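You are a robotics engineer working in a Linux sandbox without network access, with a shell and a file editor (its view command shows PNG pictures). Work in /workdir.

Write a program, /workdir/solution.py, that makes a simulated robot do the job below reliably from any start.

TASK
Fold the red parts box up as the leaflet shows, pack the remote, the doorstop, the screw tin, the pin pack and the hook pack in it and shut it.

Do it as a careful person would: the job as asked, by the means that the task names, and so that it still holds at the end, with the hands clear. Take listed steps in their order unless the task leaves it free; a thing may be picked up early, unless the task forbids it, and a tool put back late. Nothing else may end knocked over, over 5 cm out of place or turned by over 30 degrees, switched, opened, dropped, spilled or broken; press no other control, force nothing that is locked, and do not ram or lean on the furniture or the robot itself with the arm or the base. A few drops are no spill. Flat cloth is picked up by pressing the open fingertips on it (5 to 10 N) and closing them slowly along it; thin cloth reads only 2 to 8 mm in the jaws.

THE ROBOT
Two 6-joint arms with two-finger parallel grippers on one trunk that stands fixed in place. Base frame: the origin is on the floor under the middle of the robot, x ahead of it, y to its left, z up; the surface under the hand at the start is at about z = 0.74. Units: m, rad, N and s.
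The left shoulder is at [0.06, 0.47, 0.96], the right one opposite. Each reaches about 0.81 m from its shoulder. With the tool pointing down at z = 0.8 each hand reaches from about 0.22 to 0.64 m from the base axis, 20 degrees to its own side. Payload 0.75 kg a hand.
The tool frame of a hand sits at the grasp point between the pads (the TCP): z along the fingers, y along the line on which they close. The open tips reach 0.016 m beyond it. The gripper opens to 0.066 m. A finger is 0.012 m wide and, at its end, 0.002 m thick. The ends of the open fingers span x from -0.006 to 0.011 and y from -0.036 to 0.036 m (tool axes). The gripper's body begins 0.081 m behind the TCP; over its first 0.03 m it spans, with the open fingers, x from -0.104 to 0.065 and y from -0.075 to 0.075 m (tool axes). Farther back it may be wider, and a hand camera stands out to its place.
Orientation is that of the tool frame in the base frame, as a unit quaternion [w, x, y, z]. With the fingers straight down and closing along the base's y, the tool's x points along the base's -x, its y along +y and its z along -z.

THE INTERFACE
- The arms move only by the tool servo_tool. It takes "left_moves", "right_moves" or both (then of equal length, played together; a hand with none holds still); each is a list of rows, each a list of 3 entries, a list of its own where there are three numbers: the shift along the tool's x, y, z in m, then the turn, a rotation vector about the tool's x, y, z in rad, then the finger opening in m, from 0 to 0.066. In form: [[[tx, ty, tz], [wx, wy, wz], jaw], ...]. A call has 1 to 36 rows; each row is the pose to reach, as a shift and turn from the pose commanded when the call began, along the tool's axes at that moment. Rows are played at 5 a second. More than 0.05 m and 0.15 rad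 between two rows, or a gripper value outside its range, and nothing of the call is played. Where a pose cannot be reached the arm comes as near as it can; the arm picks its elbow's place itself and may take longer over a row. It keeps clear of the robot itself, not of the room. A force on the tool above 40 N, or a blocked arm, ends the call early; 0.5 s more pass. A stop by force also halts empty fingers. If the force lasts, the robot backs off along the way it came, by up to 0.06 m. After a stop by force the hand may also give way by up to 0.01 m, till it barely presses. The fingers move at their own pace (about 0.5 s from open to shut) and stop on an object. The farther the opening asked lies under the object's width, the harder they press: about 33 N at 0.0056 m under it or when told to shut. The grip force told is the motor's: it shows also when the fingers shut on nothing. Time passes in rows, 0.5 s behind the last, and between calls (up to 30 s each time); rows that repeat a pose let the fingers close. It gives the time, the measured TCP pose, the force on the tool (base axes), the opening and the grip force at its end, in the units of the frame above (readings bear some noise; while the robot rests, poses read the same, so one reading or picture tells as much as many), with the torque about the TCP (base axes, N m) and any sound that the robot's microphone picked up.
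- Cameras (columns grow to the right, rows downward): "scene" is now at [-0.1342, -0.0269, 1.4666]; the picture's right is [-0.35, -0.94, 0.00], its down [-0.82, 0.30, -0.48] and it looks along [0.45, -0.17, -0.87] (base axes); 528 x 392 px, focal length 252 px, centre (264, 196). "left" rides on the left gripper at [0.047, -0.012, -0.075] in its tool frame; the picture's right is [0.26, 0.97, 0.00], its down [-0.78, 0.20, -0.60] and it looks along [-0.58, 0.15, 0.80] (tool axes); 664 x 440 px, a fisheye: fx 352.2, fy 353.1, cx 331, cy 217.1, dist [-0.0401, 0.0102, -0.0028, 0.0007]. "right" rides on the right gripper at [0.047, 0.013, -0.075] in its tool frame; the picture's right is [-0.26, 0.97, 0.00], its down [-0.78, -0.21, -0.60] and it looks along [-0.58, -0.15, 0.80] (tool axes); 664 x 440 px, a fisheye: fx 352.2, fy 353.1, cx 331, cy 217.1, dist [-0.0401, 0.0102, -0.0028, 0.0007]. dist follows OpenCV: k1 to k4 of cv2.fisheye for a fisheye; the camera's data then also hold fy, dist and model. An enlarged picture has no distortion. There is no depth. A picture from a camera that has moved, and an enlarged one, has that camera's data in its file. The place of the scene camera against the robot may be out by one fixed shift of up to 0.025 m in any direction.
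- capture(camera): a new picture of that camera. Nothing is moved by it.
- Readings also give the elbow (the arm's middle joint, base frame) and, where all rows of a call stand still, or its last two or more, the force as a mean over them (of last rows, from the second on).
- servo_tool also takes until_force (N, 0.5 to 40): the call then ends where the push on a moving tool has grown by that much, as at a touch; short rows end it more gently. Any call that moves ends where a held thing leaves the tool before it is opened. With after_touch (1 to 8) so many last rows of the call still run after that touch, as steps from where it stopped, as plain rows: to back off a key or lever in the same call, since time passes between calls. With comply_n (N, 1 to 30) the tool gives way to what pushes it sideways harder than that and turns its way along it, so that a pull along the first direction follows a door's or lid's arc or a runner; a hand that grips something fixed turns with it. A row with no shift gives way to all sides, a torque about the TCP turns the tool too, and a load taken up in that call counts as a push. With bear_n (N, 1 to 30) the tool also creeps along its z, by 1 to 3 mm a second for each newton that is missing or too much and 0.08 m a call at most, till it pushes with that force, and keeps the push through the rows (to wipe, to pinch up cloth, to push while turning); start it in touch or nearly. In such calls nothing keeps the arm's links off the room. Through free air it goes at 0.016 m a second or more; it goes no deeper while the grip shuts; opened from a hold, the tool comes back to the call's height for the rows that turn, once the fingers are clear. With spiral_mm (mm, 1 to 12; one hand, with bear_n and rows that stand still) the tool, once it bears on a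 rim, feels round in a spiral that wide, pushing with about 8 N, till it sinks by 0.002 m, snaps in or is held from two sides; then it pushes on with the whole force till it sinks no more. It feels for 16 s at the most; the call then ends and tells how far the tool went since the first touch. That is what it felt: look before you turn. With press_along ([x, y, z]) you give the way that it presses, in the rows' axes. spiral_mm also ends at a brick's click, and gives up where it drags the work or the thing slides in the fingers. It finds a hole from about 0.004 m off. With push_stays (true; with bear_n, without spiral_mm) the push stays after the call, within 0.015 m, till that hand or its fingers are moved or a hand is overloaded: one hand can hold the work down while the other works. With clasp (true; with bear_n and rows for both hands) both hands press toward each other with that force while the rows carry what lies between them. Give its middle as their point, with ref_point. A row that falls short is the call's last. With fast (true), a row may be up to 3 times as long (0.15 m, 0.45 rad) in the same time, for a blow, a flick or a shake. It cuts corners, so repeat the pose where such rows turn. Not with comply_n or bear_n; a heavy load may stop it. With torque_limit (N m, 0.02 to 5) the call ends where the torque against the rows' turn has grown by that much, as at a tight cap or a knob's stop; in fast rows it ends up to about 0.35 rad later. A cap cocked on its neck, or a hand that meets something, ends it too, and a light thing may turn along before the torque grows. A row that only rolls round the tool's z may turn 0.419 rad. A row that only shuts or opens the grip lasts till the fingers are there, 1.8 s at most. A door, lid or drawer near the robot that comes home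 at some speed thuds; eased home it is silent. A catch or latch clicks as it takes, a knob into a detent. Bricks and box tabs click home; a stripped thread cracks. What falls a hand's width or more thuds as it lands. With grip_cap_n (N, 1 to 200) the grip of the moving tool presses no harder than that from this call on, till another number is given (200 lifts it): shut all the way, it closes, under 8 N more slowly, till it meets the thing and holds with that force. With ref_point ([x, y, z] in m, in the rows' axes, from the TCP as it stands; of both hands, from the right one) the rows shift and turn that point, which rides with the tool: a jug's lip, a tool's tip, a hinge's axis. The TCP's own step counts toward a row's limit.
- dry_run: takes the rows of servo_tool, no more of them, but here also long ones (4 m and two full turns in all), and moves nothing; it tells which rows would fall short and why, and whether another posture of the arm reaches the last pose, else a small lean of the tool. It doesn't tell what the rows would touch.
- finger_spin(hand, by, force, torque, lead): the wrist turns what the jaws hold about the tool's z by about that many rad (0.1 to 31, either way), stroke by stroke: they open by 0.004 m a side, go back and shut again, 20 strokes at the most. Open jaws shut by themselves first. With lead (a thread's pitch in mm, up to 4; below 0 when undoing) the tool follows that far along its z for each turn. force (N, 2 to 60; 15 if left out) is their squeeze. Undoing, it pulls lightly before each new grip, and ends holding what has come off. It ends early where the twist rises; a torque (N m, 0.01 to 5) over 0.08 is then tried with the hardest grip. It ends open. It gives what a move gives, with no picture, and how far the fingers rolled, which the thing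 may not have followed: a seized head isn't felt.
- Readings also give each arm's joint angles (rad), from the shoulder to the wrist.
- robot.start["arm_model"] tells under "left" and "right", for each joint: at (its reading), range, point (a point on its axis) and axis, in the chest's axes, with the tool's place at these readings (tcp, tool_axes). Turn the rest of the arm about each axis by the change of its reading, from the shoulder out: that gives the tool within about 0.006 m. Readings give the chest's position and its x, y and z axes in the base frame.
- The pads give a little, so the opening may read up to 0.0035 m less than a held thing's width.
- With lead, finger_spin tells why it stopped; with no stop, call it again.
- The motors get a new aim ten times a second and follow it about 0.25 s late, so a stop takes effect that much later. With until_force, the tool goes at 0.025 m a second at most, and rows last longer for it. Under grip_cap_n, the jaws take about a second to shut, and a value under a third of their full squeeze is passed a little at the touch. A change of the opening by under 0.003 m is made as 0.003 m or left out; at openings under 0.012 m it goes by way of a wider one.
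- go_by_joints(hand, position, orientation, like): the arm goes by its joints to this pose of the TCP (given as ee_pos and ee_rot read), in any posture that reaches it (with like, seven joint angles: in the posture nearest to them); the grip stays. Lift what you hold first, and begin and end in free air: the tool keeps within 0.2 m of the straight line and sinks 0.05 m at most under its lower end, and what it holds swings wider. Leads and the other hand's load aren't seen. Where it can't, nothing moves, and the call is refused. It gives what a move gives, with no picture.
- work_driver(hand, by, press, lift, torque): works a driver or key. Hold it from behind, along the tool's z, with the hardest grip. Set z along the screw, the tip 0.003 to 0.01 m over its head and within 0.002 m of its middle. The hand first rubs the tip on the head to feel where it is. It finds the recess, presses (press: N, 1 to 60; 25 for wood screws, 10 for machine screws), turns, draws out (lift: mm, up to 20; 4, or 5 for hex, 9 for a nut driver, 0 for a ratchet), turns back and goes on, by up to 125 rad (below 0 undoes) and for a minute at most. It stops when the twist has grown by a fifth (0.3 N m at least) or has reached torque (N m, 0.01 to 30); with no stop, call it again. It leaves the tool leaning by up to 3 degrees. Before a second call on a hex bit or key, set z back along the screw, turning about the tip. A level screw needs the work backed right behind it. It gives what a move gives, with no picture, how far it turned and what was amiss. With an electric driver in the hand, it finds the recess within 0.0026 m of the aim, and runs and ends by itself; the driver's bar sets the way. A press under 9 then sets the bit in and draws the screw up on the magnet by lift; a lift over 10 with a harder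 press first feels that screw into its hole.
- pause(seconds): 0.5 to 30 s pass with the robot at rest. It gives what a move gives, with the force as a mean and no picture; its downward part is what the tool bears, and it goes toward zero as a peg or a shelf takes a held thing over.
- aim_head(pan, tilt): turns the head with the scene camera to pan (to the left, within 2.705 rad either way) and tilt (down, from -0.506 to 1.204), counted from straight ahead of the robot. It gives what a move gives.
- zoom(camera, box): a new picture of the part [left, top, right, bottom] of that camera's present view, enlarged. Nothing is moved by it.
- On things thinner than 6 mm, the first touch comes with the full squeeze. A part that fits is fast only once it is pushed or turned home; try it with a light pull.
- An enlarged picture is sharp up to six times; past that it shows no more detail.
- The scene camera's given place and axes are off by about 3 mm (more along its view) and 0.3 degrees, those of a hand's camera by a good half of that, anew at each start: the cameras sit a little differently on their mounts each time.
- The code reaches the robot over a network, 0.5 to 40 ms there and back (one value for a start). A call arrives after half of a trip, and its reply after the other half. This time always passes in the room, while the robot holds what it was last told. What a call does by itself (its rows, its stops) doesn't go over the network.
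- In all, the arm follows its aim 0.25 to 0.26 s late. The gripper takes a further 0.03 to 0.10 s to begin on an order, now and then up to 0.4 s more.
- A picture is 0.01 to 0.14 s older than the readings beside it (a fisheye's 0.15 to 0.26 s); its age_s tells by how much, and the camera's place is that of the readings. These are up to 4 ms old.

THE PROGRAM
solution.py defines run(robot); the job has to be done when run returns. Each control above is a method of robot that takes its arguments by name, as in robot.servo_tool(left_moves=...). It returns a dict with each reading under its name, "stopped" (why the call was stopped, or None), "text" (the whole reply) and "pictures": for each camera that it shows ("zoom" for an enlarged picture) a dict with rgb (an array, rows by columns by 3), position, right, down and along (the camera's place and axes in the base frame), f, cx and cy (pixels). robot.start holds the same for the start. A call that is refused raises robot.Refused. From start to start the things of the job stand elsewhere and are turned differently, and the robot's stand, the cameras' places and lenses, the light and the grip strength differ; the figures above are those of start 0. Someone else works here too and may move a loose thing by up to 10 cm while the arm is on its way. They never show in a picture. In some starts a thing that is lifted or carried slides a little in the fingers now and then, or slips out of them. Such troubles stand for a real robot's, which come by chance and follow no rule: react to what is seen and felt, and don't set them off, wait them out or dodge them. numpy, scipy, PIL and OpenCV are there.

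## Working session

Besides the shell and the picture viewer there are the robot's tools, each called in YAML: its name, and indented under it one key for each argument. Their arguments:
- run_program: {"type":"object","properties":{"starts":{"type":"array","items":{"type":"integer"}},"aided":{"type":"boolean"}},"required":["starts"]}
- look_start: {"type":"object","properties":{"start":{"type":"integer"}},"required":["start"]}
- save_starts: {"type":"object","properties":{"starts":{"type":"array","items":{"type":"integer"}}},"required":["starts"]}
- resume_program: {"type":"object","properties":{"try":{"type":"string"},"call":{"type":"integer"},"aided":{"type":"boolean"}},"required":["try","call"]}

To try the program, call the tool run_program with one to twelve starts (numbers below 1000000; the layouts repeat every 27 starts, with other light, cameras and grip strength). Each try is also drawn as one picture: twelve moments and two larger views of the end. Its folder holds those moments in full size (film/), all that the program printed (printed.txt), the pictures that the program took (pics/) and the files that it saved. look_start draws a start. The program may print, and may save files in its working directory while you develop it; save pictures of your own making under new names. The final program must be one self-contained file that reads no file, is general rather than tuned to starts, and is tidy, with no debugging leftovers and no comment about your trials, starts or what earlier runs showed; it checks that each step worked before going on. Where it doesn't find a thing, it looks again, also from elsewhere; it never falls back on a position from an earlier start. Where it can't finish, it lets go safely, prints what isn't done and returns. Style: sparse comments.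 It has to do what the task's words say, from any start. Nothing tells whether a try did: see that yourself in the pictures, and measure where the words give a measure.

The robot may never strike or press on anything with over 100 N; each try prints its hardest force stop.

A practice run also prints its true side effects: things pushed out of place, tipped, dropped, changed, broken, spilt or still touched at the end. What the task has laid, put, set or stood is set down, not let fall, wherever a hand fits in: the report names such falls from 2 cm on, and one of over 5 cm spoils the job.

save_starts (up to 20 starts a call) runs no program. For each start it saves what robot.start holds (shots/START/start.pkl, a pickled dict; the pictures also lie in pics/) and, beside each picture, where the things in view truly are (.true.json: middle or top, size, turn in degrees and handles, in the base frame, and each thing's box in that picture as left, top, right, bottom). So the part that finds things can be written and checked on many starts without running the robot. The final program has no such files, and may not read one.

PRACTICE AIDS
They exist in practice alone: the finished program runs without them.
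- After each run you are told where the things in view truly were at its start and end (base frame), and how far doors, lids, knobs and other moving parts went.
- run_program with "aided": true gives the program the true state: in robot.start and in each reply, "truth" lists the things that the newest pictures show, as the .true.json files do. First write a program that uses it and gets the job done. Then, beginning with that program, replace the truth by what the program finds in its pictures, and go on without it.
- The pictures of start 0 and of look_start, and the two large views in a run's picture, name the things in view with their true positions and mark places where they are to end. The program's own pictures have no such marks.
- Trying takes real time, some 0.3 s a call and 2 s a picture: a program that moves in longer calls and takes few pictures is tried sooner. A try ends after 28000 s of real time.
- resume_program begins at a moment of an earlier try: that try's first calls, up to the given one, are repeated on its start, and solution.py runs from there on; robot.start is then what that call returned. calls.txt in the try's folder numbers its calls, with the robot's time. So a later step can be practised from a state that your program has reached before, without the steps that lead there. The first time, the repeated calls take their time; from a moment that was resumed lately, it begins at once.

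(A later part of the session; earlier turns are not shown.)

View /tmp/m.png

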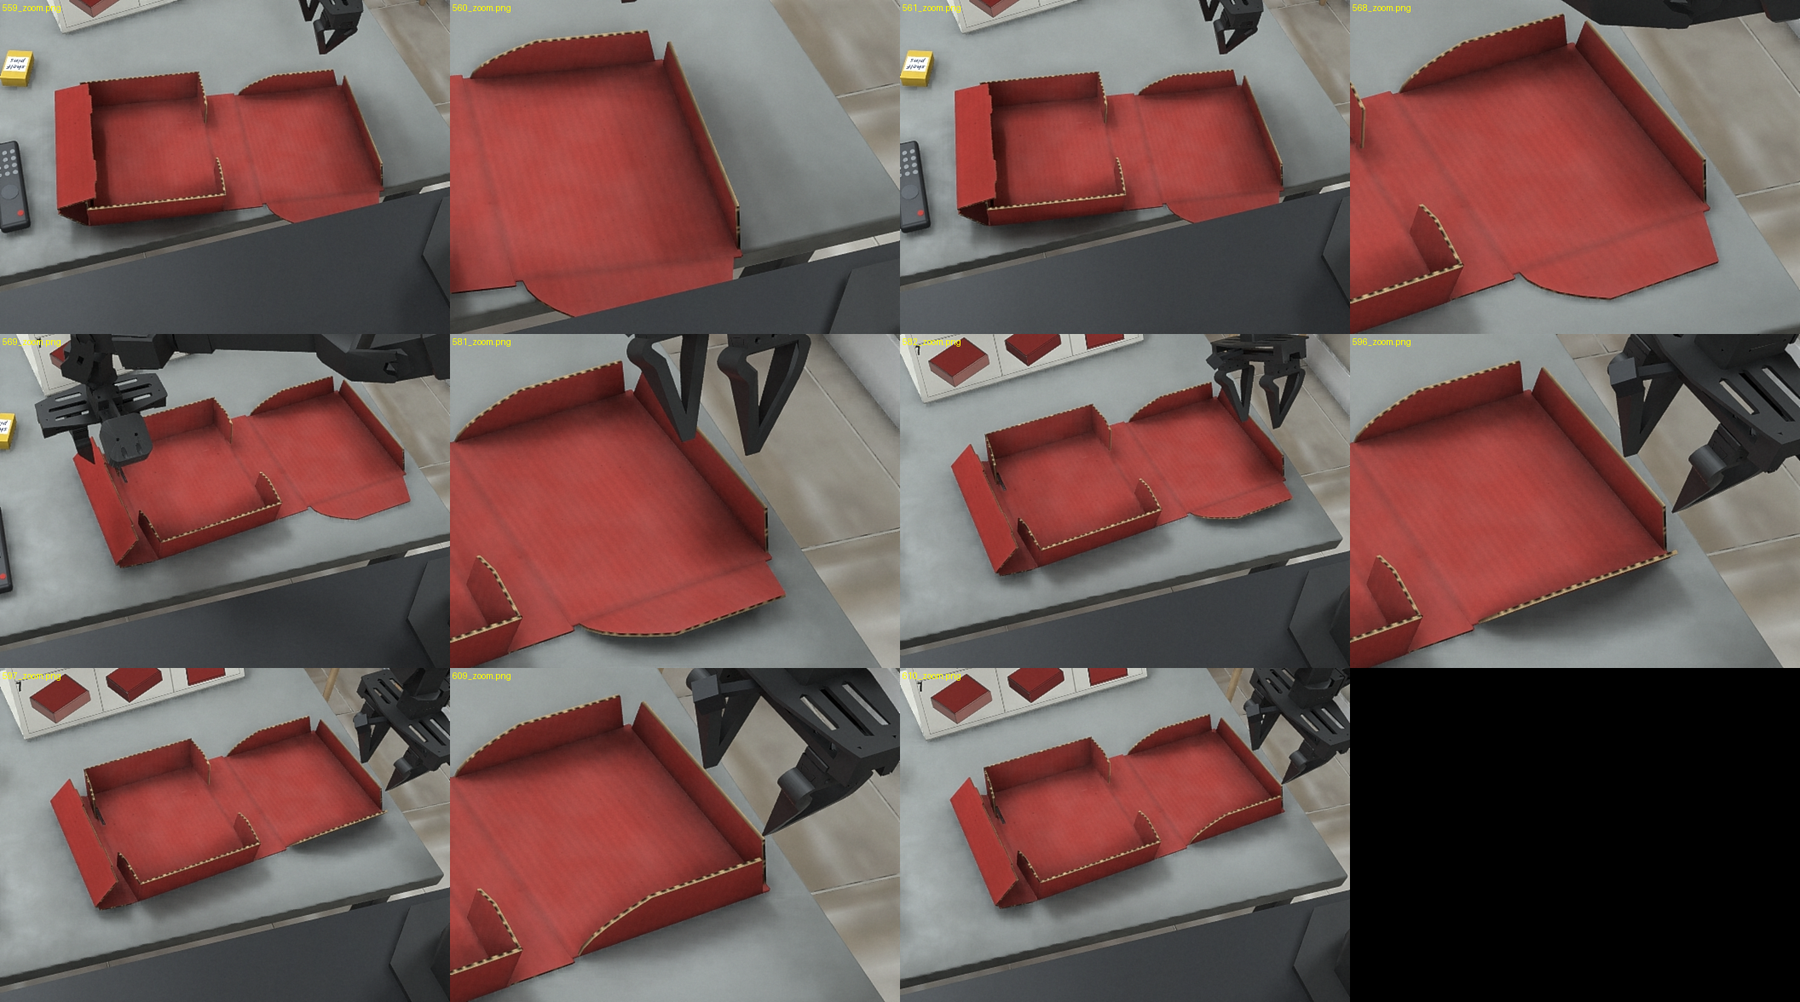

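```bash
cd /workdir && ls src dev runs | head -120 && wc -l src/*.py && cat src/10_geom.py src/20_arm.py
```

```text
dev:
all_truth.pkl
base.py
cal.pkl
dbg.py
e1.py
e10.py
e11.py
e12.py
e13.py
e14.py
e15.py
e16.py
e17.py
e18.py
e19.py
e2.py
e20.py
e21.py
e22.py
e23.py
e3.py
e4.py
e5.py
e6.py
e7.py
e8.py
e9.py
fit1.py
kin.py
lay.py
layouts.py
poses.pkl

runs:
002_start4
003_start9
004_start9
005_start18
005_start4
005_start9
006_start4
007_start4
008_start4
009_start4
010_start4
011_start4
012_start4
013_start4
014_start4
015_start4
016_start4
017_start4
018_start4
019_start4
020_start4
021_start4
022_start4
023_start4
024_start4
025_start4
026_start4
027_start4
028_start4
029_start4
030_start4
031_start4
032_start4
033_start4
034_start4
035_start4
036_start4
037_start4
038_start4
039_start4
040_start4
041_start4
042_start4
043_start4
044_start4
045_start4
046_start4
047_start4
048_start4
049_start4

src:
10_geom.py
20_arm.py
30_blank.py
35_survey.py
40_box.py
50_fold.py
70_lid.py
  158 src/10_geom.py
  275 src/20_arm.py
  116 src/30_blank.py
   61 src/35_survey.py
   49 src/40_box.py
  276 src/50_fold.py
   75 src/70_lid.py
 1010 total
import re

import cv2
import numpy as np
from scipy import ndimage
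from scipy.spatial.transform import Rotation

TABLE = 0.74
OPEN = 0.066
TIP = 0.016
GAP = 0.002
PAD_SLOPE = np.tan(np.radians(5.5))
EX, EY, EZ = np.eye(3)
inv = np.linalg.inv
norm = np.linalg.norm


class Failed(Exception):
    pass


class Stopped(Failed):
    pass


def skew(a):
    return np.array([[0, -a[2], a[1]], [a[2], 0, -a[0]], [-a[1], a[0], 0]])


def rotvec(v):
    a = norm(v)
    if a < 1e-12:
        return np.eye(3)
    k = skew(np.asarray(v) / a)
    return np.eye(3) + np.sin(a) * k + (1 - np.cos(a)) * k @ k


def logrot(R):
    return Rotation.from_matrix(R).as_rotvec()


def turn(axis, degrees):
    return rotvec(np.asarray(axis, float) * np.radians(degrees))


def pose(p=(0, 0, 0), R=np.eye(3)):
    M = np.eye(4)
    M[:3, :3] = R
    M[:3, 3] = p
    return M


def about(point, axis, degrees):
    R = turn(axis, degrees)
    return pose(point - R @ point, R)


def apply(M, X):
    return np.asarray(X) @ M[:3, :3].T + M[:3, 3]


def unit(v):
    return np.asarray(v, float) / norm(v)


def axes(z, y):
    z = unit(z)
    y = unit(y - z * np.dot(y, z))
    return np.c_[np.cross(y, z), y, z]


def flat_pose(x, y, yaw):
    return pose([x, y, TABLE], rotvec([0, 0, yaw]))


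def yaw_of(M):
    return np.arctan2(M[1, 0], M[0, 0])


def cosd(a):
    return np.cos(np.radians(a))


def sind(a):
    return np.sin(np.radians(a))


def wrap(a, period=2 * np.pi):
    return (a + period / 2) % period - period / 2


def fit(off, x, soft, steps=4):
    """Gauss-Newton on off(x) = (residuals, prior terms); residuals beyond soft count less."""
    x = np.array(x, float)
    for _ in range(steps):
        r, prior = off(x)
        both = np.r_[r, prior]
        J = np.array([np.concatenate(off(x + d)) - both for d in np.eye(len(x)) * 1e-5]).T / 1e-5
        weight = np.r_[1 / (1 + (r / soft) ** 2), np.ones(len(prior))]
        information = J.T @ (J * weight[:, None])
        x -= np.linalg.solve(information + 1e-6 * np.eye(len(x)), J.T @ (weight * both))
    return x, off(x)[0], information


DOWN = axes(-EZ, EY)


class View:
    """A picture with its camera."""

    def __init__(self, pic):
        self.rgb = pic['rgb']
        U, _, V = np.linalg.svd(np.c_[pic['right'], pic['down'], pic['along']])
        self.M = pose(pic['position'], U @ V)
        self.f = np.array([pic['f'], pic.get('fy', pic['f'])])
        self.c = np.array([pic['cx'], pic['cy']])
        self.k = pic['dist'] if pic.get('model') == 'fisheye' else None
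        f = self.rgb.astype(np.float32)
        self.lum = f.mean(2)
        self.red = cv2.GaussianBlur(f[..., 0] - (f[..., 1] + f[..., 2]) / 2, (0, 0), 0.7)

    def bend(self, t):
        k, t2 = self.k, t * t
        return t * (1 + t2 * (k[0] + t2 * (k[1] + t2 * (k[2] + t2 * k[3]))))

    def project(self, X, M=None):
        M = self.M if M is None else M
        d = (X - M[:3, 3]) @ M[:3, :3]
        if self.k is None:
            s = 1 / np.maximum(d[..., 2], 1e-3)
        else:
            r = np.maximum(np.hypot(d[..., 0], d[..., 1]), 1e-9)
            s = self.bend(np.minimum(np.arctan2(r, d[..., 2]), 1.6)) / r
        return d[..., :2] * s[..., None] * self.f + self.c

    def rays(self, uv):
        m = (np.asarray(uv, float) - self.c) / self.f
        r = np.maximum(norm(m, axis=-1, keepdims=True), 1e-9)
        t = np.arctan(r) if self.k is None else r
        for _ in range(0 if self.k is None else 6):
            t = t + r - self.bend(t)
        return np.concatenate([m / r * np.sin(t), np.cos(t)], -1) @ self.M[:3, :3].T

    def on_plane(self, uv, z):
        d = self.rays(uv)
        return self.M[:3, 3] + d * (z - self.M[2, 3]) / d[..., 2:]

    def holds(self, uv, margin=0):
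        h, w = self.lum.shape
        return (uv[..., 0] > margin) & (uv[..., 0] < w - margin) & (uv[..., 1] > margin) & (uv[..., 1] < h - margin)

    def warp(self, X):
        uv = self.project(X).astype(np.float32)
        return cv2.remap(self.rgb, uv[..., 0] - 0.5, uv[..., 1] - 0.5, cv2.INTER_LINEAR), self.holds(uv, 1)


def sample(image, uv):
    return ndimage.map_coordinates(image, [uv[..., 1] - 0.5, uv[..., 0] - 0.5], order=1, mode='nearest')


JOINTS = [0, 1, 3, 4, 5, 6]
STRAIGHT = 0.3
STIFFNESS = np.array([50, 265, 227, 60, 70, 20])
NO_PUSH = np.zeros(6)
# Joint offsets, tool shift and turn, base shift and turn, sag under gravity.
ERROR_SPREAD = np.array([.02, .015, .015, .04, .04, .03] + [.003] * 3 + [.015] * 3 + [.01] * 3 + [.006] * 3
                        + [.03, .03, .12, .12])


def finger_outline():
    """Points on the outline of the open fingers, with the way along it and the way out."""
    rows = []
    for side in (-1, 1):
        for back in np.arange(0.002, 0.023, 0.002):
            y = side * (0.0325 + back * PAD_SLOPE)
            rows.append([[-0.0005 - 0.35 * back, y, TIP - back], [0.35, -side * PAD_SLOPE, 1], -EX])
            rows.append([[0.009 + 0.32 * back, y, TIP - back], [-0.32, -side * PAD_SLOPE, 1], EX])
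        rows += [[[x, side * 0.0326, 0.015], EX, EZ] for x in np.arange(0, 0.007, 0.001)]
    return np.array(rows).transpose(1, 0, 2)


def across_edge(view, M, X, along, out):
    """Pixels of edge points and their outward normals in the picture."""
    uv = view.project(X, M)
    d = view.project(X + 1e-3 * along, M) - uv
    n = np.c_[d[:, 1], -d[:, 0]] / (norm(d, axis=1)[:, None] + 1e-9)
    return uv, n * np.sign(((view.project(X + 1e-3 * out, M) - uv) * n).sum(1))[:, None]


def mount_error(view):
    """How far a hand's camera sits from its given place, from the open fingers in its picture."""
    X, along, out = finger_outline()
    lum, shift = cv2.GaussianBlur(view.lum, (0, 0), 0.7), np.zeros(3)
    for reach in (16, 10, 6, 4, 3):
        uv, n = across_edge(view, pose(shift) @ view.mount, X, along, out)
        s = np.arange(-reach - 1, reach + 1.1, 0.25)
        line = sample(lum, uv[:, None] + s[None, :, None] * n[:, None])
        rise = line[:, 8:] - line[:, :-8]
        contrast = rise / (line[:, :-8] + 30)
        rise[abs(np.arange(rise.shape[1]) - contrast.argmax(1)[:, None]) > 6] = 0
        found, good = uv + s[rise.argmax(1) + 4, None] * n, contrast.max(1) > 0.25
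        shift, left, _ = fit(lambda x: (((view.project(X, pose(x) @ view.mount) - found) * n).sum(1)[good], x / 0.001),
                             shift, reach / 5, 2)
    return shift if (abs(left) < 0.8).sum() > 0.7 * len(X) else None


class Arm:
    """Kinematics of one arm, with the errors of its readings and the lag of its soft joints."""

    def __init__(self, name, start):
        m = start['arm_model'][name]
        chest = np.array(start['chest position'])
        self.name = name
        self.at = np.array(m['at'])[JOINTS]
        self.points = np.array(m['point'])[JOINTS] + chest
        self.axes = np.array([unit(m['axis'][j]) for j in JOINTS])
        self.limits = np.array(m['range'])[JOINTS]
        self.cross = [(skew(a), skew(a) @ skew(a)) for a in self.axes]
        U, _, V = np.linalg.svd(np.array(m['tool_axes']).T)
        self.home = pose(np.array(m['tcp']) + chest, U @ V)
        self.error = np.zeros(len(ERROR_SPREAD))
        self.lag = np.array([[0, .0022], [.045, .012], [.026, .008], [.03, .003], [.035, .003], [0, .003]])
        self.lag_notes = []
        self.mount_errors = []
        self.slide = np.zeros(6)
        self.trim = np.zeros(6)
        self.read(start)
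        self.jaw = min(max(self.width, 0), OPEN)
        self.restart()

    def read(self, reply):
        self.q = np.array(reply[self.name + '_joint angles'])[JOINTS]
        w, x, y, z = reply[self.name + '_ee_rot']
        self.reading = pose(reply[self.name + '_ee_pos'], Rotation.from_quat([x, y, z, w]).as_matrix())
        M, J, _, _ = self.chain(self.q)
        off = np.r_[self.reading[:3, 3] - M[:3, 3], 0.1 * logrot(self.reading[:3, :3] @ M[:3, :3].T)]
        J[3:] *= 0.1
        self.q = self.q + np.linalg.solve(J.T @ J + 0.03 * np.eye(6), J.T @ off)
        self.width = reply[self.name + '_grip_width']
        self.squeeze = reply[self.name + '_finger_force']
        self.force = np.array(reply[self.name + '_ft_force'])
        self.torque = np.array(reply[self.name + '_wrist_torque'])

    def restart(self):
        self.command = self.reading.copy()
        self.q_goal = self.q.copy()
        self.goal = self.where()
        self.push = NO_PUSH

    def chain(self, q):
        R, p = np.eye(3), np.zeros(3)
        A, P = np.empty((6, 3)), np.empty((6, 3))
        for j, d in enumerate(q - self.at):
            A[j], P[j] = R @ self.axes[j], R @ self.points[j] + p
            R = R @ (np.eye(3) + np.sin(d) * self.cross[j][0] + (1 - np.cos(d)) * self.cross[j][1])
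            p = P[j] - R @ self.points[j]
        M = pose(p, R) @ self.home
        return M, np.r_[np.cross(A, M[:3, 3] - P).T, A.T], A, P

    def levers(self, q):
        M, _, A, P = self.chain(q)
        d = M[:3, 3] - 0.12 * M[:3, 2] - P
        d[1] = 0.7 * d[1] + 0.6 * (P[2] - P[1])
        return (A[:, 1] * d[:, 0] - A[:, 0] * d[:, 1]) * [0, 1, 1, 1, 1, 0]

    def true_pose(self, q, error=None, levers=None):
        e = self.error if error is None else error
        levers = self.levers(q) if levers is None else levers
        M = self.chain(q + e[:6] + np.r_[0, e[18:], 0] * levers)[0] @ pose(e[6:9], rotvec(e[9:12]))
        R = rotvec(e[15:18])
        return pose(e[12:15] + self.points[1] - R @ self.points[1], R) @ M

    def where(self):
        return self.true_pose(self.q)

    def camera(self, view):
        return pose(np.median(self.mount_errors or [np.zeros(3)], axis=0)) @ view.mount

    def solve(self, M, q):
        """Joint readings at which the tool truly is at M, and by how much that falls short."""
        for _ in range(40):
            F = self.true_pose(q)
            off = np.r_[M[:3, 3] - F[:3, 3], 0.3 * logrot(M[:3, :3] @ F[:3, :3].T)]
            miss = norm(off)
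            if miss < 5e-5:
                break
            J = self.chain(q + self.error[:6])[1]
            J[3:] *= 0.3
            step = np.linalg.solve(J.T @ J + (1e-6 + 0.02 * miss ** 2) * np.eye(6), J.T @ off)
            q = np.clip(q + step * min(1, 0.4 / abs(step).max()), self.limits[:, 0], self.limits[:, 1])
        return q, miss

    def posture(self, way):
        """Joints in which to begin a way of poses, and its ease: below zero where it cannot be followed."""
        d = way[0][:3, 3] - self.points[0]
        q = np.array([np.arctan2(d[1], d[0]) * self.axes[0, 2], 0.6, 1.5, 0, 1, 0])
        R = self.chain(q)[0][:3, :3].T @ way[0][:3, :3]
        q[5] = np.arctan2(R[1, 0] - R[0, 1], R[0, 0] + R[1, 1]) * np.sign(self.axes[5] @ self.home[:3, 2])
        first, ease = None, 1
        for M in way[:1] + [M for A, B in zip(way, way[1:]) for M in between(A, B, 0.04, 0.2)]:
            q, miss = self.solve(M, q)
            first = q if first is None else first
            room = np.minimum(q - self.limits[:, 0], self.limits[:, 1] - q).min()
            ease = min(ease, room, q[2] - STRAIGHT) if miss < 0.001 else min(ease, -0.1 - miss)
            if ease < -0.1:
                break
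        return first, ease

    def aim(self, q, slide, push=NO_PUSH):
        """The command that brings the joints to q while the tool pushes with a force and a torque."""
        bent = self.chain(q)[1].T @ push / STIFFNESS
        return self.chain(q - self.lag[:, 0] * self.levers(q) + self.lag[:, 1] * slide + self.trim + bent)[0]

    def note_lag(self):
        """Refit gravity sag and friction from where a free move came to rest."""
        X = np.c_[self.levers(self.q_goal), -self.slide]
        self.lag_notes.append((X, self.q - self.q_goal - self.trim + (X * self.lag).sum(1), self.lag.copy()))
        X, y, lags = map(np.array, zip(*self.lag_notes))
        weight = 0.004 / np.array([0.015, 0.003])
        for j in range(6):
            A = np.r_[X[:, j], np.diag(weight)]
            self.lag[j] = np.linalg.lstsq(A, np.r_[y[:, j], weight * lags[0, j]], rcond=None)[0]


def between(A, B, step, twist, least=1):
    d = logrot(A[:3, :3].T @ B[:3, :3])
    n = max(1, int(np.ceil(max(norm(B[:3, 3] - A[:3, 3]) / step, norm(d) / twist, least) - 1e-6)))
    return [pose(A[:3, 3] + (B[:3, 3] - A[:3, 3]) * k / n, A[:3, :3] @ rotvec(d * k / n)) for k in range(1, n + 1)]


class Rig:
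    """The robot, moved in true poses."""

    def __init__(self, robot):
        self.robot = robot
        self.left, self.right = self.arms = [Arm(name, robot.start) for name in ('left', 'right')]
        self.clock = robot.start['clock']
        self.scene_shift = np.eye(4)
        self.sounds = []

    def read(self, reply):
        self.reply = reply
        self.clock = reply['clock']
        for arm in self.arms:
            arm.read(reply)
        return reply

    def travel(self, arm, M, q):
        """Free move by the joints to M, in the posture nearest to q."""
        q, miss = arm.solve(M, q)
        if miss > 0.002:
            raise Failed('a pose is out of reach')
        arm.slide, arm.trim = np.clip((q - arm.q) / 0.02, -1, 1), np.zeros(6)
        aim = arm.aim(q, arm.slide)
        x, y, z, w = Rotation.from_matrix(aim[:3, :3]).as_quat()
        self.read(self.robot.go_by_joints(hand=arm.name, position=aim[:3, 3].tolist(), orientation=[w, x, y, z],
                                          like=np.insert(q, 2, 0).tolist()))
        arm.command, arm.goal, arm.q_goal = aim, M, q

    def plan(self, arm, way, step, twist):
        rows, A, jaw, q, slide, push = [], arm.goal, arm.jaw, arm.q_goal, arm.slide, arm.push
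        for item in way:
            B, to_jaw, to_push = (*item, NO_PUSH)[:3] if isinstance(item, tuple) else (item, jaw, NO_PUSH)
            line = between(A, B, step, twist, norm(to_push[:3] - push[:3]) / 7)
            for k, M in enumerate(line):
                q_next, miss = arm.solve(M, q)
                if miss > 0.004:
                    raise Failed('a pose is out of reach')
                slide = np.clip(slide * 0.985 + (q_next - q) / 0.003, -1, 1)
                q, t = q_next, (k + 1) / len(line)
                now = push + (to_push - push) * t
                rows.append((arm.aim(q, slide, now), np.clip(jaw + (to_jaw - jaw) * t, 0, OPEN), M, q, slide, now))
            A, jaw, push = B, to_jaw, to_push
        return rows

    def move(self, arm, way, step=0.015, twist=0.08, carrying=False, **options):
        """Lead the tool through poses or (pose, opening, push) tuples."""
        rows = self.plan(arm, way, step, twist)
        while rows:
            part, back = rows[:36], inv(arm.command)
            moves = [[(back @ r[0])[:3, 3].tolist(), logrot((back @ r[0])[:3, :3]).tolist(), float(r[1])] for r in part]
            why = self.read(self.robot.servo_tool(**{arm.name + '_moves': moves}, **options))['stopped']
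            arm.command, arm.jaw, arm.goal, arm.q_goal, arm.slide, arm.push = part[-1]
            rows = rows[36:]
            if why and (carrying or 'left the tool' not in why):
                arm.restart()
                raise Stopped(why)
            if why:
                done = int(re.search(r'row (\d+)', why).group(1))
                arm.command, row = arm.reading.copy(), part[done - 1]
                rows = [(M, *row[1:]) for M in between(arm.command, row[0], 0.015, 0.08)] + part[done:] + rows

    def settle(self, arm, within=0.001, tries=3):
        """In free air: trim the aim until the tool rests at its goal."""
        for _ in range(tries):
            if norm(apply(arm.where(), EZ * TIP) - apply(arm.goal, EZ * TIP)) < within:
                return
            off = arm.q_goal - arm.q
            arm.trim = np.clip(arm.trim + 0.8 * off, -0.02, 0.02)
            arm.slide = np.clip(arm.slide + off / 0.003, -1, 1)
            self.move(arm, [arm.goal])

    def hand_view(self, arm):
        view = View(self.robot.capture(camera=arm.name)['pictures'][arm.name])
        view.arm, view.q = arm, arm.q.copy()
        view.mount = inv(arm.chain(arm.q)[0]) @ view.M
        if arm.width > OPEN - 0.0005 and len(arm.mount_errors) < 9:
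            arm.mount_errors += [e for e in [mount_error(view)] if e is not None]
        view.M = arm.where() @ arm.camera(view)
        return view

    def aim_head(self, X):
        d = X - self.robot.start['pictures']['scene']['position']
        self.read(self.robot.aim_head(pan=float(np.arctan2(d[1], d[0])), tilt=float(np.arctan2(-d[2], norm(d[:2])))))
        return self.scene_view()

    def scene_view(self):
        self.wide = View(self.robot.capture(camera='scene')['pictures']['scene'])
        self.wide.M = self.scene_shift @ self.wide.M
        self.wide.given = inv(self.scene_shift) @ self.wide.M
        return self.wide

    def zoom(self, X, margin=4):
        """Enlarged scene picture that holds the points X."""
        uv = self.wide.project(np.asarray(X), self.scene_shift @ self.wide.given)
        h, w = self.wide.lum.shape
        half = min(max(np.max(np.ptp(uv, axis=0) / [w, h]) / 2 + margin / w, 1 / 12), 0.5) * np.array([w, h])
        middle = np.clip((uv.min(0) + uv.max(0)) / 2, half, [w, h] - half)
        self.last = self.robot.zoom(camera='scene', box=[int(round(v)) for v in (*(middle - half), *(middle + half))])
        view = View(self.last['pictures']['zoom'])
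        view.arm, view.given = None, view.M
        view.M = self.scene_shift @ view.M
        return view
```

```bash
cd /workdir && cat src/30_blank.py src/35_survey.py src/40_box.py
```

```text
# The blank's frame: origin under the middle of its floor, y toward the front wall, z up.
CARD = 0.003
SIDE, FRONT, WALL = 0.1015, 0.0915, 0.0532
EAR_HINGE, EAR_END, RIM, INNER, INNER_END = 0.0882, 0.1485, 0.1446, 0.1515, 0.2027
WING, WING_END, FLAP, FLAP_END = 0.0963, 0.1421, 0.318, 0.3633
HALF_OUTLINE = [(0.038, INNER_END), (0.039, 0.2057), (0.072, 0.2057), (0.073, INNER_END), (0.096, INNER_END),
                (0.099, 0.147), (0.1025, RIM), (0.105, 0.1483), (0.1425, 0.1483), (0.1527, 0.129), (0.1527, 0.089),
                (0.1547, 0.089), (0.1547, -0.089), (0.1527, -0.089), (0.1527, -0.129), (0.1427, -0.1486),
                (0.105, -0.1486), (0.0975, -RIM), (0.0965, -0.151), (0.1052, -0.1544), (0.1153, -0.1604),
                (0.1253, -0.1713), (0.1341, -0.185), (WING_END, -0.201), (WING_END, -0.2944), (0.0975, -0.312),
                (0.0975, -0.319), (0.0924, -0.319), (0.0804, -FLAP_END)]
OUTLINE = np.array(HALF_OUTLINE + [(-x, y) for x, y in HALF_OUTLINE[::-1]])


def edge_points(corners, step=0.004):
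    """Points along a clockwise polygon, with their outward normals."""
    points, normals = [], []
    for a, b in zip(corners, np.roll(corners, -1, 0)):
        length = norm(b - a)
        if length > 0.012:
            d = (b - a) / length
            for t in np.linspace(0.003, length - 0.003, int(length / step)):
                points.append([*(a + d * t), CARD])
                normals.append([-d[1], d[0], 0])
    return np.array(points), np.array(normals)


EDGE, EDGE_OUT = edge_points(OUTLINE)


def find_edges(view, M, X, out, reach):
    """Where the card's edge shows near the points X, for a camera at M: indices, pixels, normals."""
    uv, n = across_edge(view, M, X, np.cross(out, EZ), out)
    s = np.arange(-reach - 1, reach + 1.1, 0.5)
    red = sample(view.red, uv[:, None] + s[None, :, None] * n[:, None])
    drop = red[:, :-4] - red[:, 4:]
    k, i = drop[:, 1:-1].argmax(1) + 1, np.arange(len(uv))
    a, b, c = drop[i, k - 1], drop[i, k], drop[i, k + 1]
    found = uv + (s[k + 2] + np.clip(0.25 * (a - c) / np.minimum(a - 2 * b + c, -1e-6), -0.5, 0.5))[:, None] * n
    inside = sample(view.red, found - 4 * n)
    good = ((b > 0.3 * inside) & (inside > 30) & view.holds(found, 8) & ((X - M[:3, 3]) @ M[:3, 2] > 0.02)
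            & (sample(view.lum, found + 6 * n) > 0.6 * sample(view.lum, found - 4 * n)))
    return i[good], found[good], n[good]


def fit_camera(view, B):
    """The camera's pose in the frame of the flat blank, which is near B, and the fit's information."""
    M = inv(B) @ view.M
    for reach in (40, 28, 18, 10, 6, 4):
        i, found, n = find_edges(view, M, EDGE, EDGE_OUT, reach)
        if len(i) < 50:
            return None

        def off(x):
            uv = view.project(EDGE[i], M @ pose(x[:3], rotvec(x[3:])))
            return ((uv - found) * n).sum(1), np.r_[x[:3] * 20, x[3:] * 2] * reach
        x, left, information = fit(off, np.zeros(6), max(reach / 6, 0.5))
        M = M @ pose(x[:3], rotvec(x[3:]))
    close = abs(left) < 1
    return (M, information) if close.mean() > 0.7 and close.sum() > 50 else None


def is_red(rgb):
    r, g, b = np.moveaxis(rgb.astype(np.float32), -1, 0)
    return (r > 1.55 * g + 4) & (r > 1.5 * b + 4) & (g - b < 0.2 * (r - b) + 4)


def table_grid(cell, z=TABLE, x=(0.05, 0.9), y=(-0.85, 0.6)):
    xs, ys = np.meshgrid(np.arange(*x, cell), np.arange(*y, cell), indexing='ij')
    return np.stack([xs, ys, np.full(xs.shape, z)], -1)


def search_blank(view):
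    """Best match of the flat blank's outline with the red on the table, and the share of it that is red."""
    cell, half = 0.005, 80
    grid = table_grid(cell)
    rgb, seen = view.warp(grid)
    red = is_red(rgb) & seen
    hidden = ~seen | (rgb.max(-1) < 0.5 * np.median(rgb[red][:, 0]) if red.any() else False)
    score = np.where(red, 1, np.where(hidden, 0, -1)).astype(np.float32)
    best = (-1,)
    for yaw in np.radians(np.arange(0, 360, 2)):
        shape = np.zeros((2 * half + 1,) * 2, np.uint8)
        corners = OUTLINE @ rotvec([0, 0, yaw])[:2, :2].T / cell + half
        cv2.fillPoly(shape, [np.round(corners[:, ::-1] * 8).astype(np.int32)], 1, shift=3)
        match = cv2.filter2D(score, -1, shape.astype(np.float32), borderType=cv2.BORDER_CONSTANT) / shape.sum()
        i, j = np.unravel_index(match.argmax(), match.shape)
        best = max(best, (match[i, j], *grid[i, j, :2], wrap(yaw)))
    return flat_pose(*best[1:]), best[0]


def twist_between(A, B):
    D = inv(A) @ B
    return np.r_[D[:3, 3], logrot(D[:3, :3])]


def calibrate(rig, sightings, B):
    """Fit the arms' errors and the blank's pose to the camera poses seen from the flat blank."""
    n = len(ERROR_SPREAD)
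    floor = np.diag([0.0005] * 3 + [0.002] * 3) ** 2
    notes = [(rig.arms.index(v.arm), v, v.arm.levers(v.q), M, np.linalg.cholesky(inv(inv(H + np.eye(6)) + floor)).T)
             for v, M, H in sightings]

    def off(x):
        blank = flat_pose(*x[-3:])
        parts = [W @ twist_between(blank @ M, v.arm.true_pose(v.q, x[k * n:k * n + n], levers) @ v.arm.camera(v))
                 for k, v, levers, M, W in notes]
        return np.concatenate(parts), x[:2 * n] / np.tile(ERROR_SPREAD, 2)
    x = np.r_[rig.left.error, rig.right.error, B[:2, 3], yaw_of(B)]
    x, left, _ = fit(off, fit(off, x, 30, 2)[0], 3, 2)
    for k, arm in enumerate(rig.arms):
        arm.error = x[k * n:k * n + n]
        arm.goal = arm.true_pose(arm.q_goal)
    return flat_pose(*x[-3:]), left.reshape(-1, 6)


PARKED = {'left': (0.22, 0.42, 1.08), 'right': (0.3, -0.62, 1.08)}


def leaning(arm, p, tilt, spin=0, side=0):
    """The hand at p, tilted away from its shoulder; without spin its camera looks the same way."""
    out = unit((p - arm.points[0]) * [1, 1, 0])
    across = np.cross(EZ, out)
    return turn(out, side) @ turn(across, -tilt) @ turn(EZ, spin) @ axes(-EZ, across)


def park(rig, arm):
    M = pose(PARKED[arm.name], DOWN)
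    rig.travel(arm, M, arm.posture([M])[0])


def viewpoints(arm, B):
    """Varied poses from which a hand's camera sees the flat blank."""
    if arm.name == 'right':
        places = [(-.08, -.08, .24, 0, -40, 0), (-.02, -.16, .18, -15, 50, 0), (0, 0, .17, 0, 135, 0),
                  (0, -.03, .18, -15, 70, -20), (-.03, -.25, .16, -20, 10, 15), (-.06, 0, .16, 10, -35, 25),
                  (0, .02, .16, 15, -115, 15), (0, -.1, .15, 25, -85, -10), (-.05, -.1, .18, -15, -40, -20)]
    else:
        places = [(-.05, .2, .17, 0, 0, 0), (-.07, .09, .14, 40, 90, 0), (.05, .16, .15, 35, -90, 0),
                  (-.02, .1, .17, 30, 150, 0), (.08, .38, .2, 15, -35, 0), (-.1, .33, .17, -10, 25, 0),
                  (0, .25, .19, 10, 0, 25), (0, .22, .18, 10, -45, -20)]
    for x, y, height, tilt, spin, side in places:
        p = apply(B, [x, y, height])
        p[0] = np.clip(p[0], 0.28, 0.46)
        out = (p - arm.points[0]) * [1, 1, 0]
        p -= unit(out) * max(norm(out) - 0.55 - 0.2 * sind(tilt), 0)
        yield pose(p, leaning(arm, p, tilt, spin, side))


def survey(rig):
    """Find the flat blank and, by looking at it, calibrate both arms and the scene camera."""
    for arm in rig.arms:
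        park(rig, arm)
    B, _ = search_blank(rig.aim_head(np.array([0.42, -0.15, TABLE])))
    whole, sightings = rig.zoom(apply(B, EDGE), 10), []
    for arm in rig.arms[::-1]:
        for M in viewpoints(arm, B):
            q, ease = arm.posture([M])
            if ease < 0:
                print('skip', arm.name, ease)
                continue
            rig.travel(arm, M, q)
            arm.note_lag()
            rig.move(arm, [arm.goal])
            view = rig.hand_view(arm)
            found = fit_camera(view, B)
            print(arm.name, found is not None)
            if found:
                sightings.append((view, *found))
        B, left = calibrate(rig, sightings, B)
        print('B', B[:2, 3], np.degrees(yaw_of(B)), len(sightings), np.round(left.std(0), 1), np.round(arm.error * 1000))
        park(rig, arm)
    rig.scene_shift = B @ fit_camera(whole, B)[0] @ inv(whole.given)
    rig.sightings = sightings
    return B


def mirrored(points):
    return points + [(-x, y) for x, y in points[::-1]]


def panel_table():
    """name: parent, a point of its crease, the way from there to its free edge, its corners; all as it lies flat."""
    table = {
        'floor': (None, (0, 0), (0, 1), mirrored([(SIDE, FRONT), (SIDE, -FRONT)])),
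        'front': ('floor', (0, FRONT), (0, 1), mirrored([(0.1025, RIM), (0.1025, FRONT)])),
        'top': ('front', (0, RIM), (0, 1), mirrored([(0.099, INNER), (0.099, RIM)])),
        'inner': ('top', (0, INNER), (0, 1), mirrored(HALF_OUTLINE[:5] + [(0.099, INNER)])),
        'back': ('floor', (0, -FRONT), (0, -1), mirrored([(0.1025, -FRONT), (0.1025, -RIM)])),
        'lid': ('back', (0, -RIM), (0, -1), mirrored([(0.0975, -RIM), (0.0975, -FLAP)])),
        'flap': ('lid', (0, -FLAP), (0, -1), mirrored([(0.0924, -FLAP), (0.0804, -FLAP_END)]))}
    ear = [(0.105, EAR_HINGE), (0.105, EAR_END), (0.1425, EAR_END), (0.1527, 0.129), (0.1527, EAR_HINGE)]
    side = [(SIDE, 0.089), (SIDE + WALL, 0.089), (SIDE + WALL, -0.089), (SIDE, -0.089)]
    wing = HALF_OUTLINE[19:27]
    for name, s in (('near', -1), ('far', 1)):
        table[name] = ('floor', (s * SIDE, 0), (s, 0), [(s * x, y) for x, y in side][::s])
        table[name + ' wing'] = ('lid', (s * WING, -0.248), (s, 0), [(s * x, y) for x, y in wing][::s])
        for end, e in (('front', 1), ('back', -1)):
            table[f'{name} {end} ear'] = (name, (s * 0.128, e * EAR_HINGE), (0, e),
                                          [(s * x, e * y) for x, y in ear][::s * e])
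    return {name: (parent, np.array([*at, CARD / 2]), np.array([*out, 0.]), np.array(corners))
            for name, (parent, at, out, corners) in table.items()}


PANELS = panel_table()


class Box:
    """Pose of the floor and angles of the creases, in degrees."""

    def __init__(self, B):
        self.B = B
        self.angle = dict.fromkeys(PANELS, 0.)

    def frames(self):
        frames = {None: self.B}
        for name, (parent, at, out, _) in PANELS.items():
            frames[name] = frames[parent] @ about(at, np.cross(out, EZ), self.angle[name])
        return frames

    def crease(self, name):
        """Frame on a crease: x along it, y toward the unfolded panel, z off the parent's inner face."""
        parent, at, out, _ = PANELS[name]
        return self.frames()[parent] @ pose(at, np.c_[np.cross(out, EZ), out, EZ])
```

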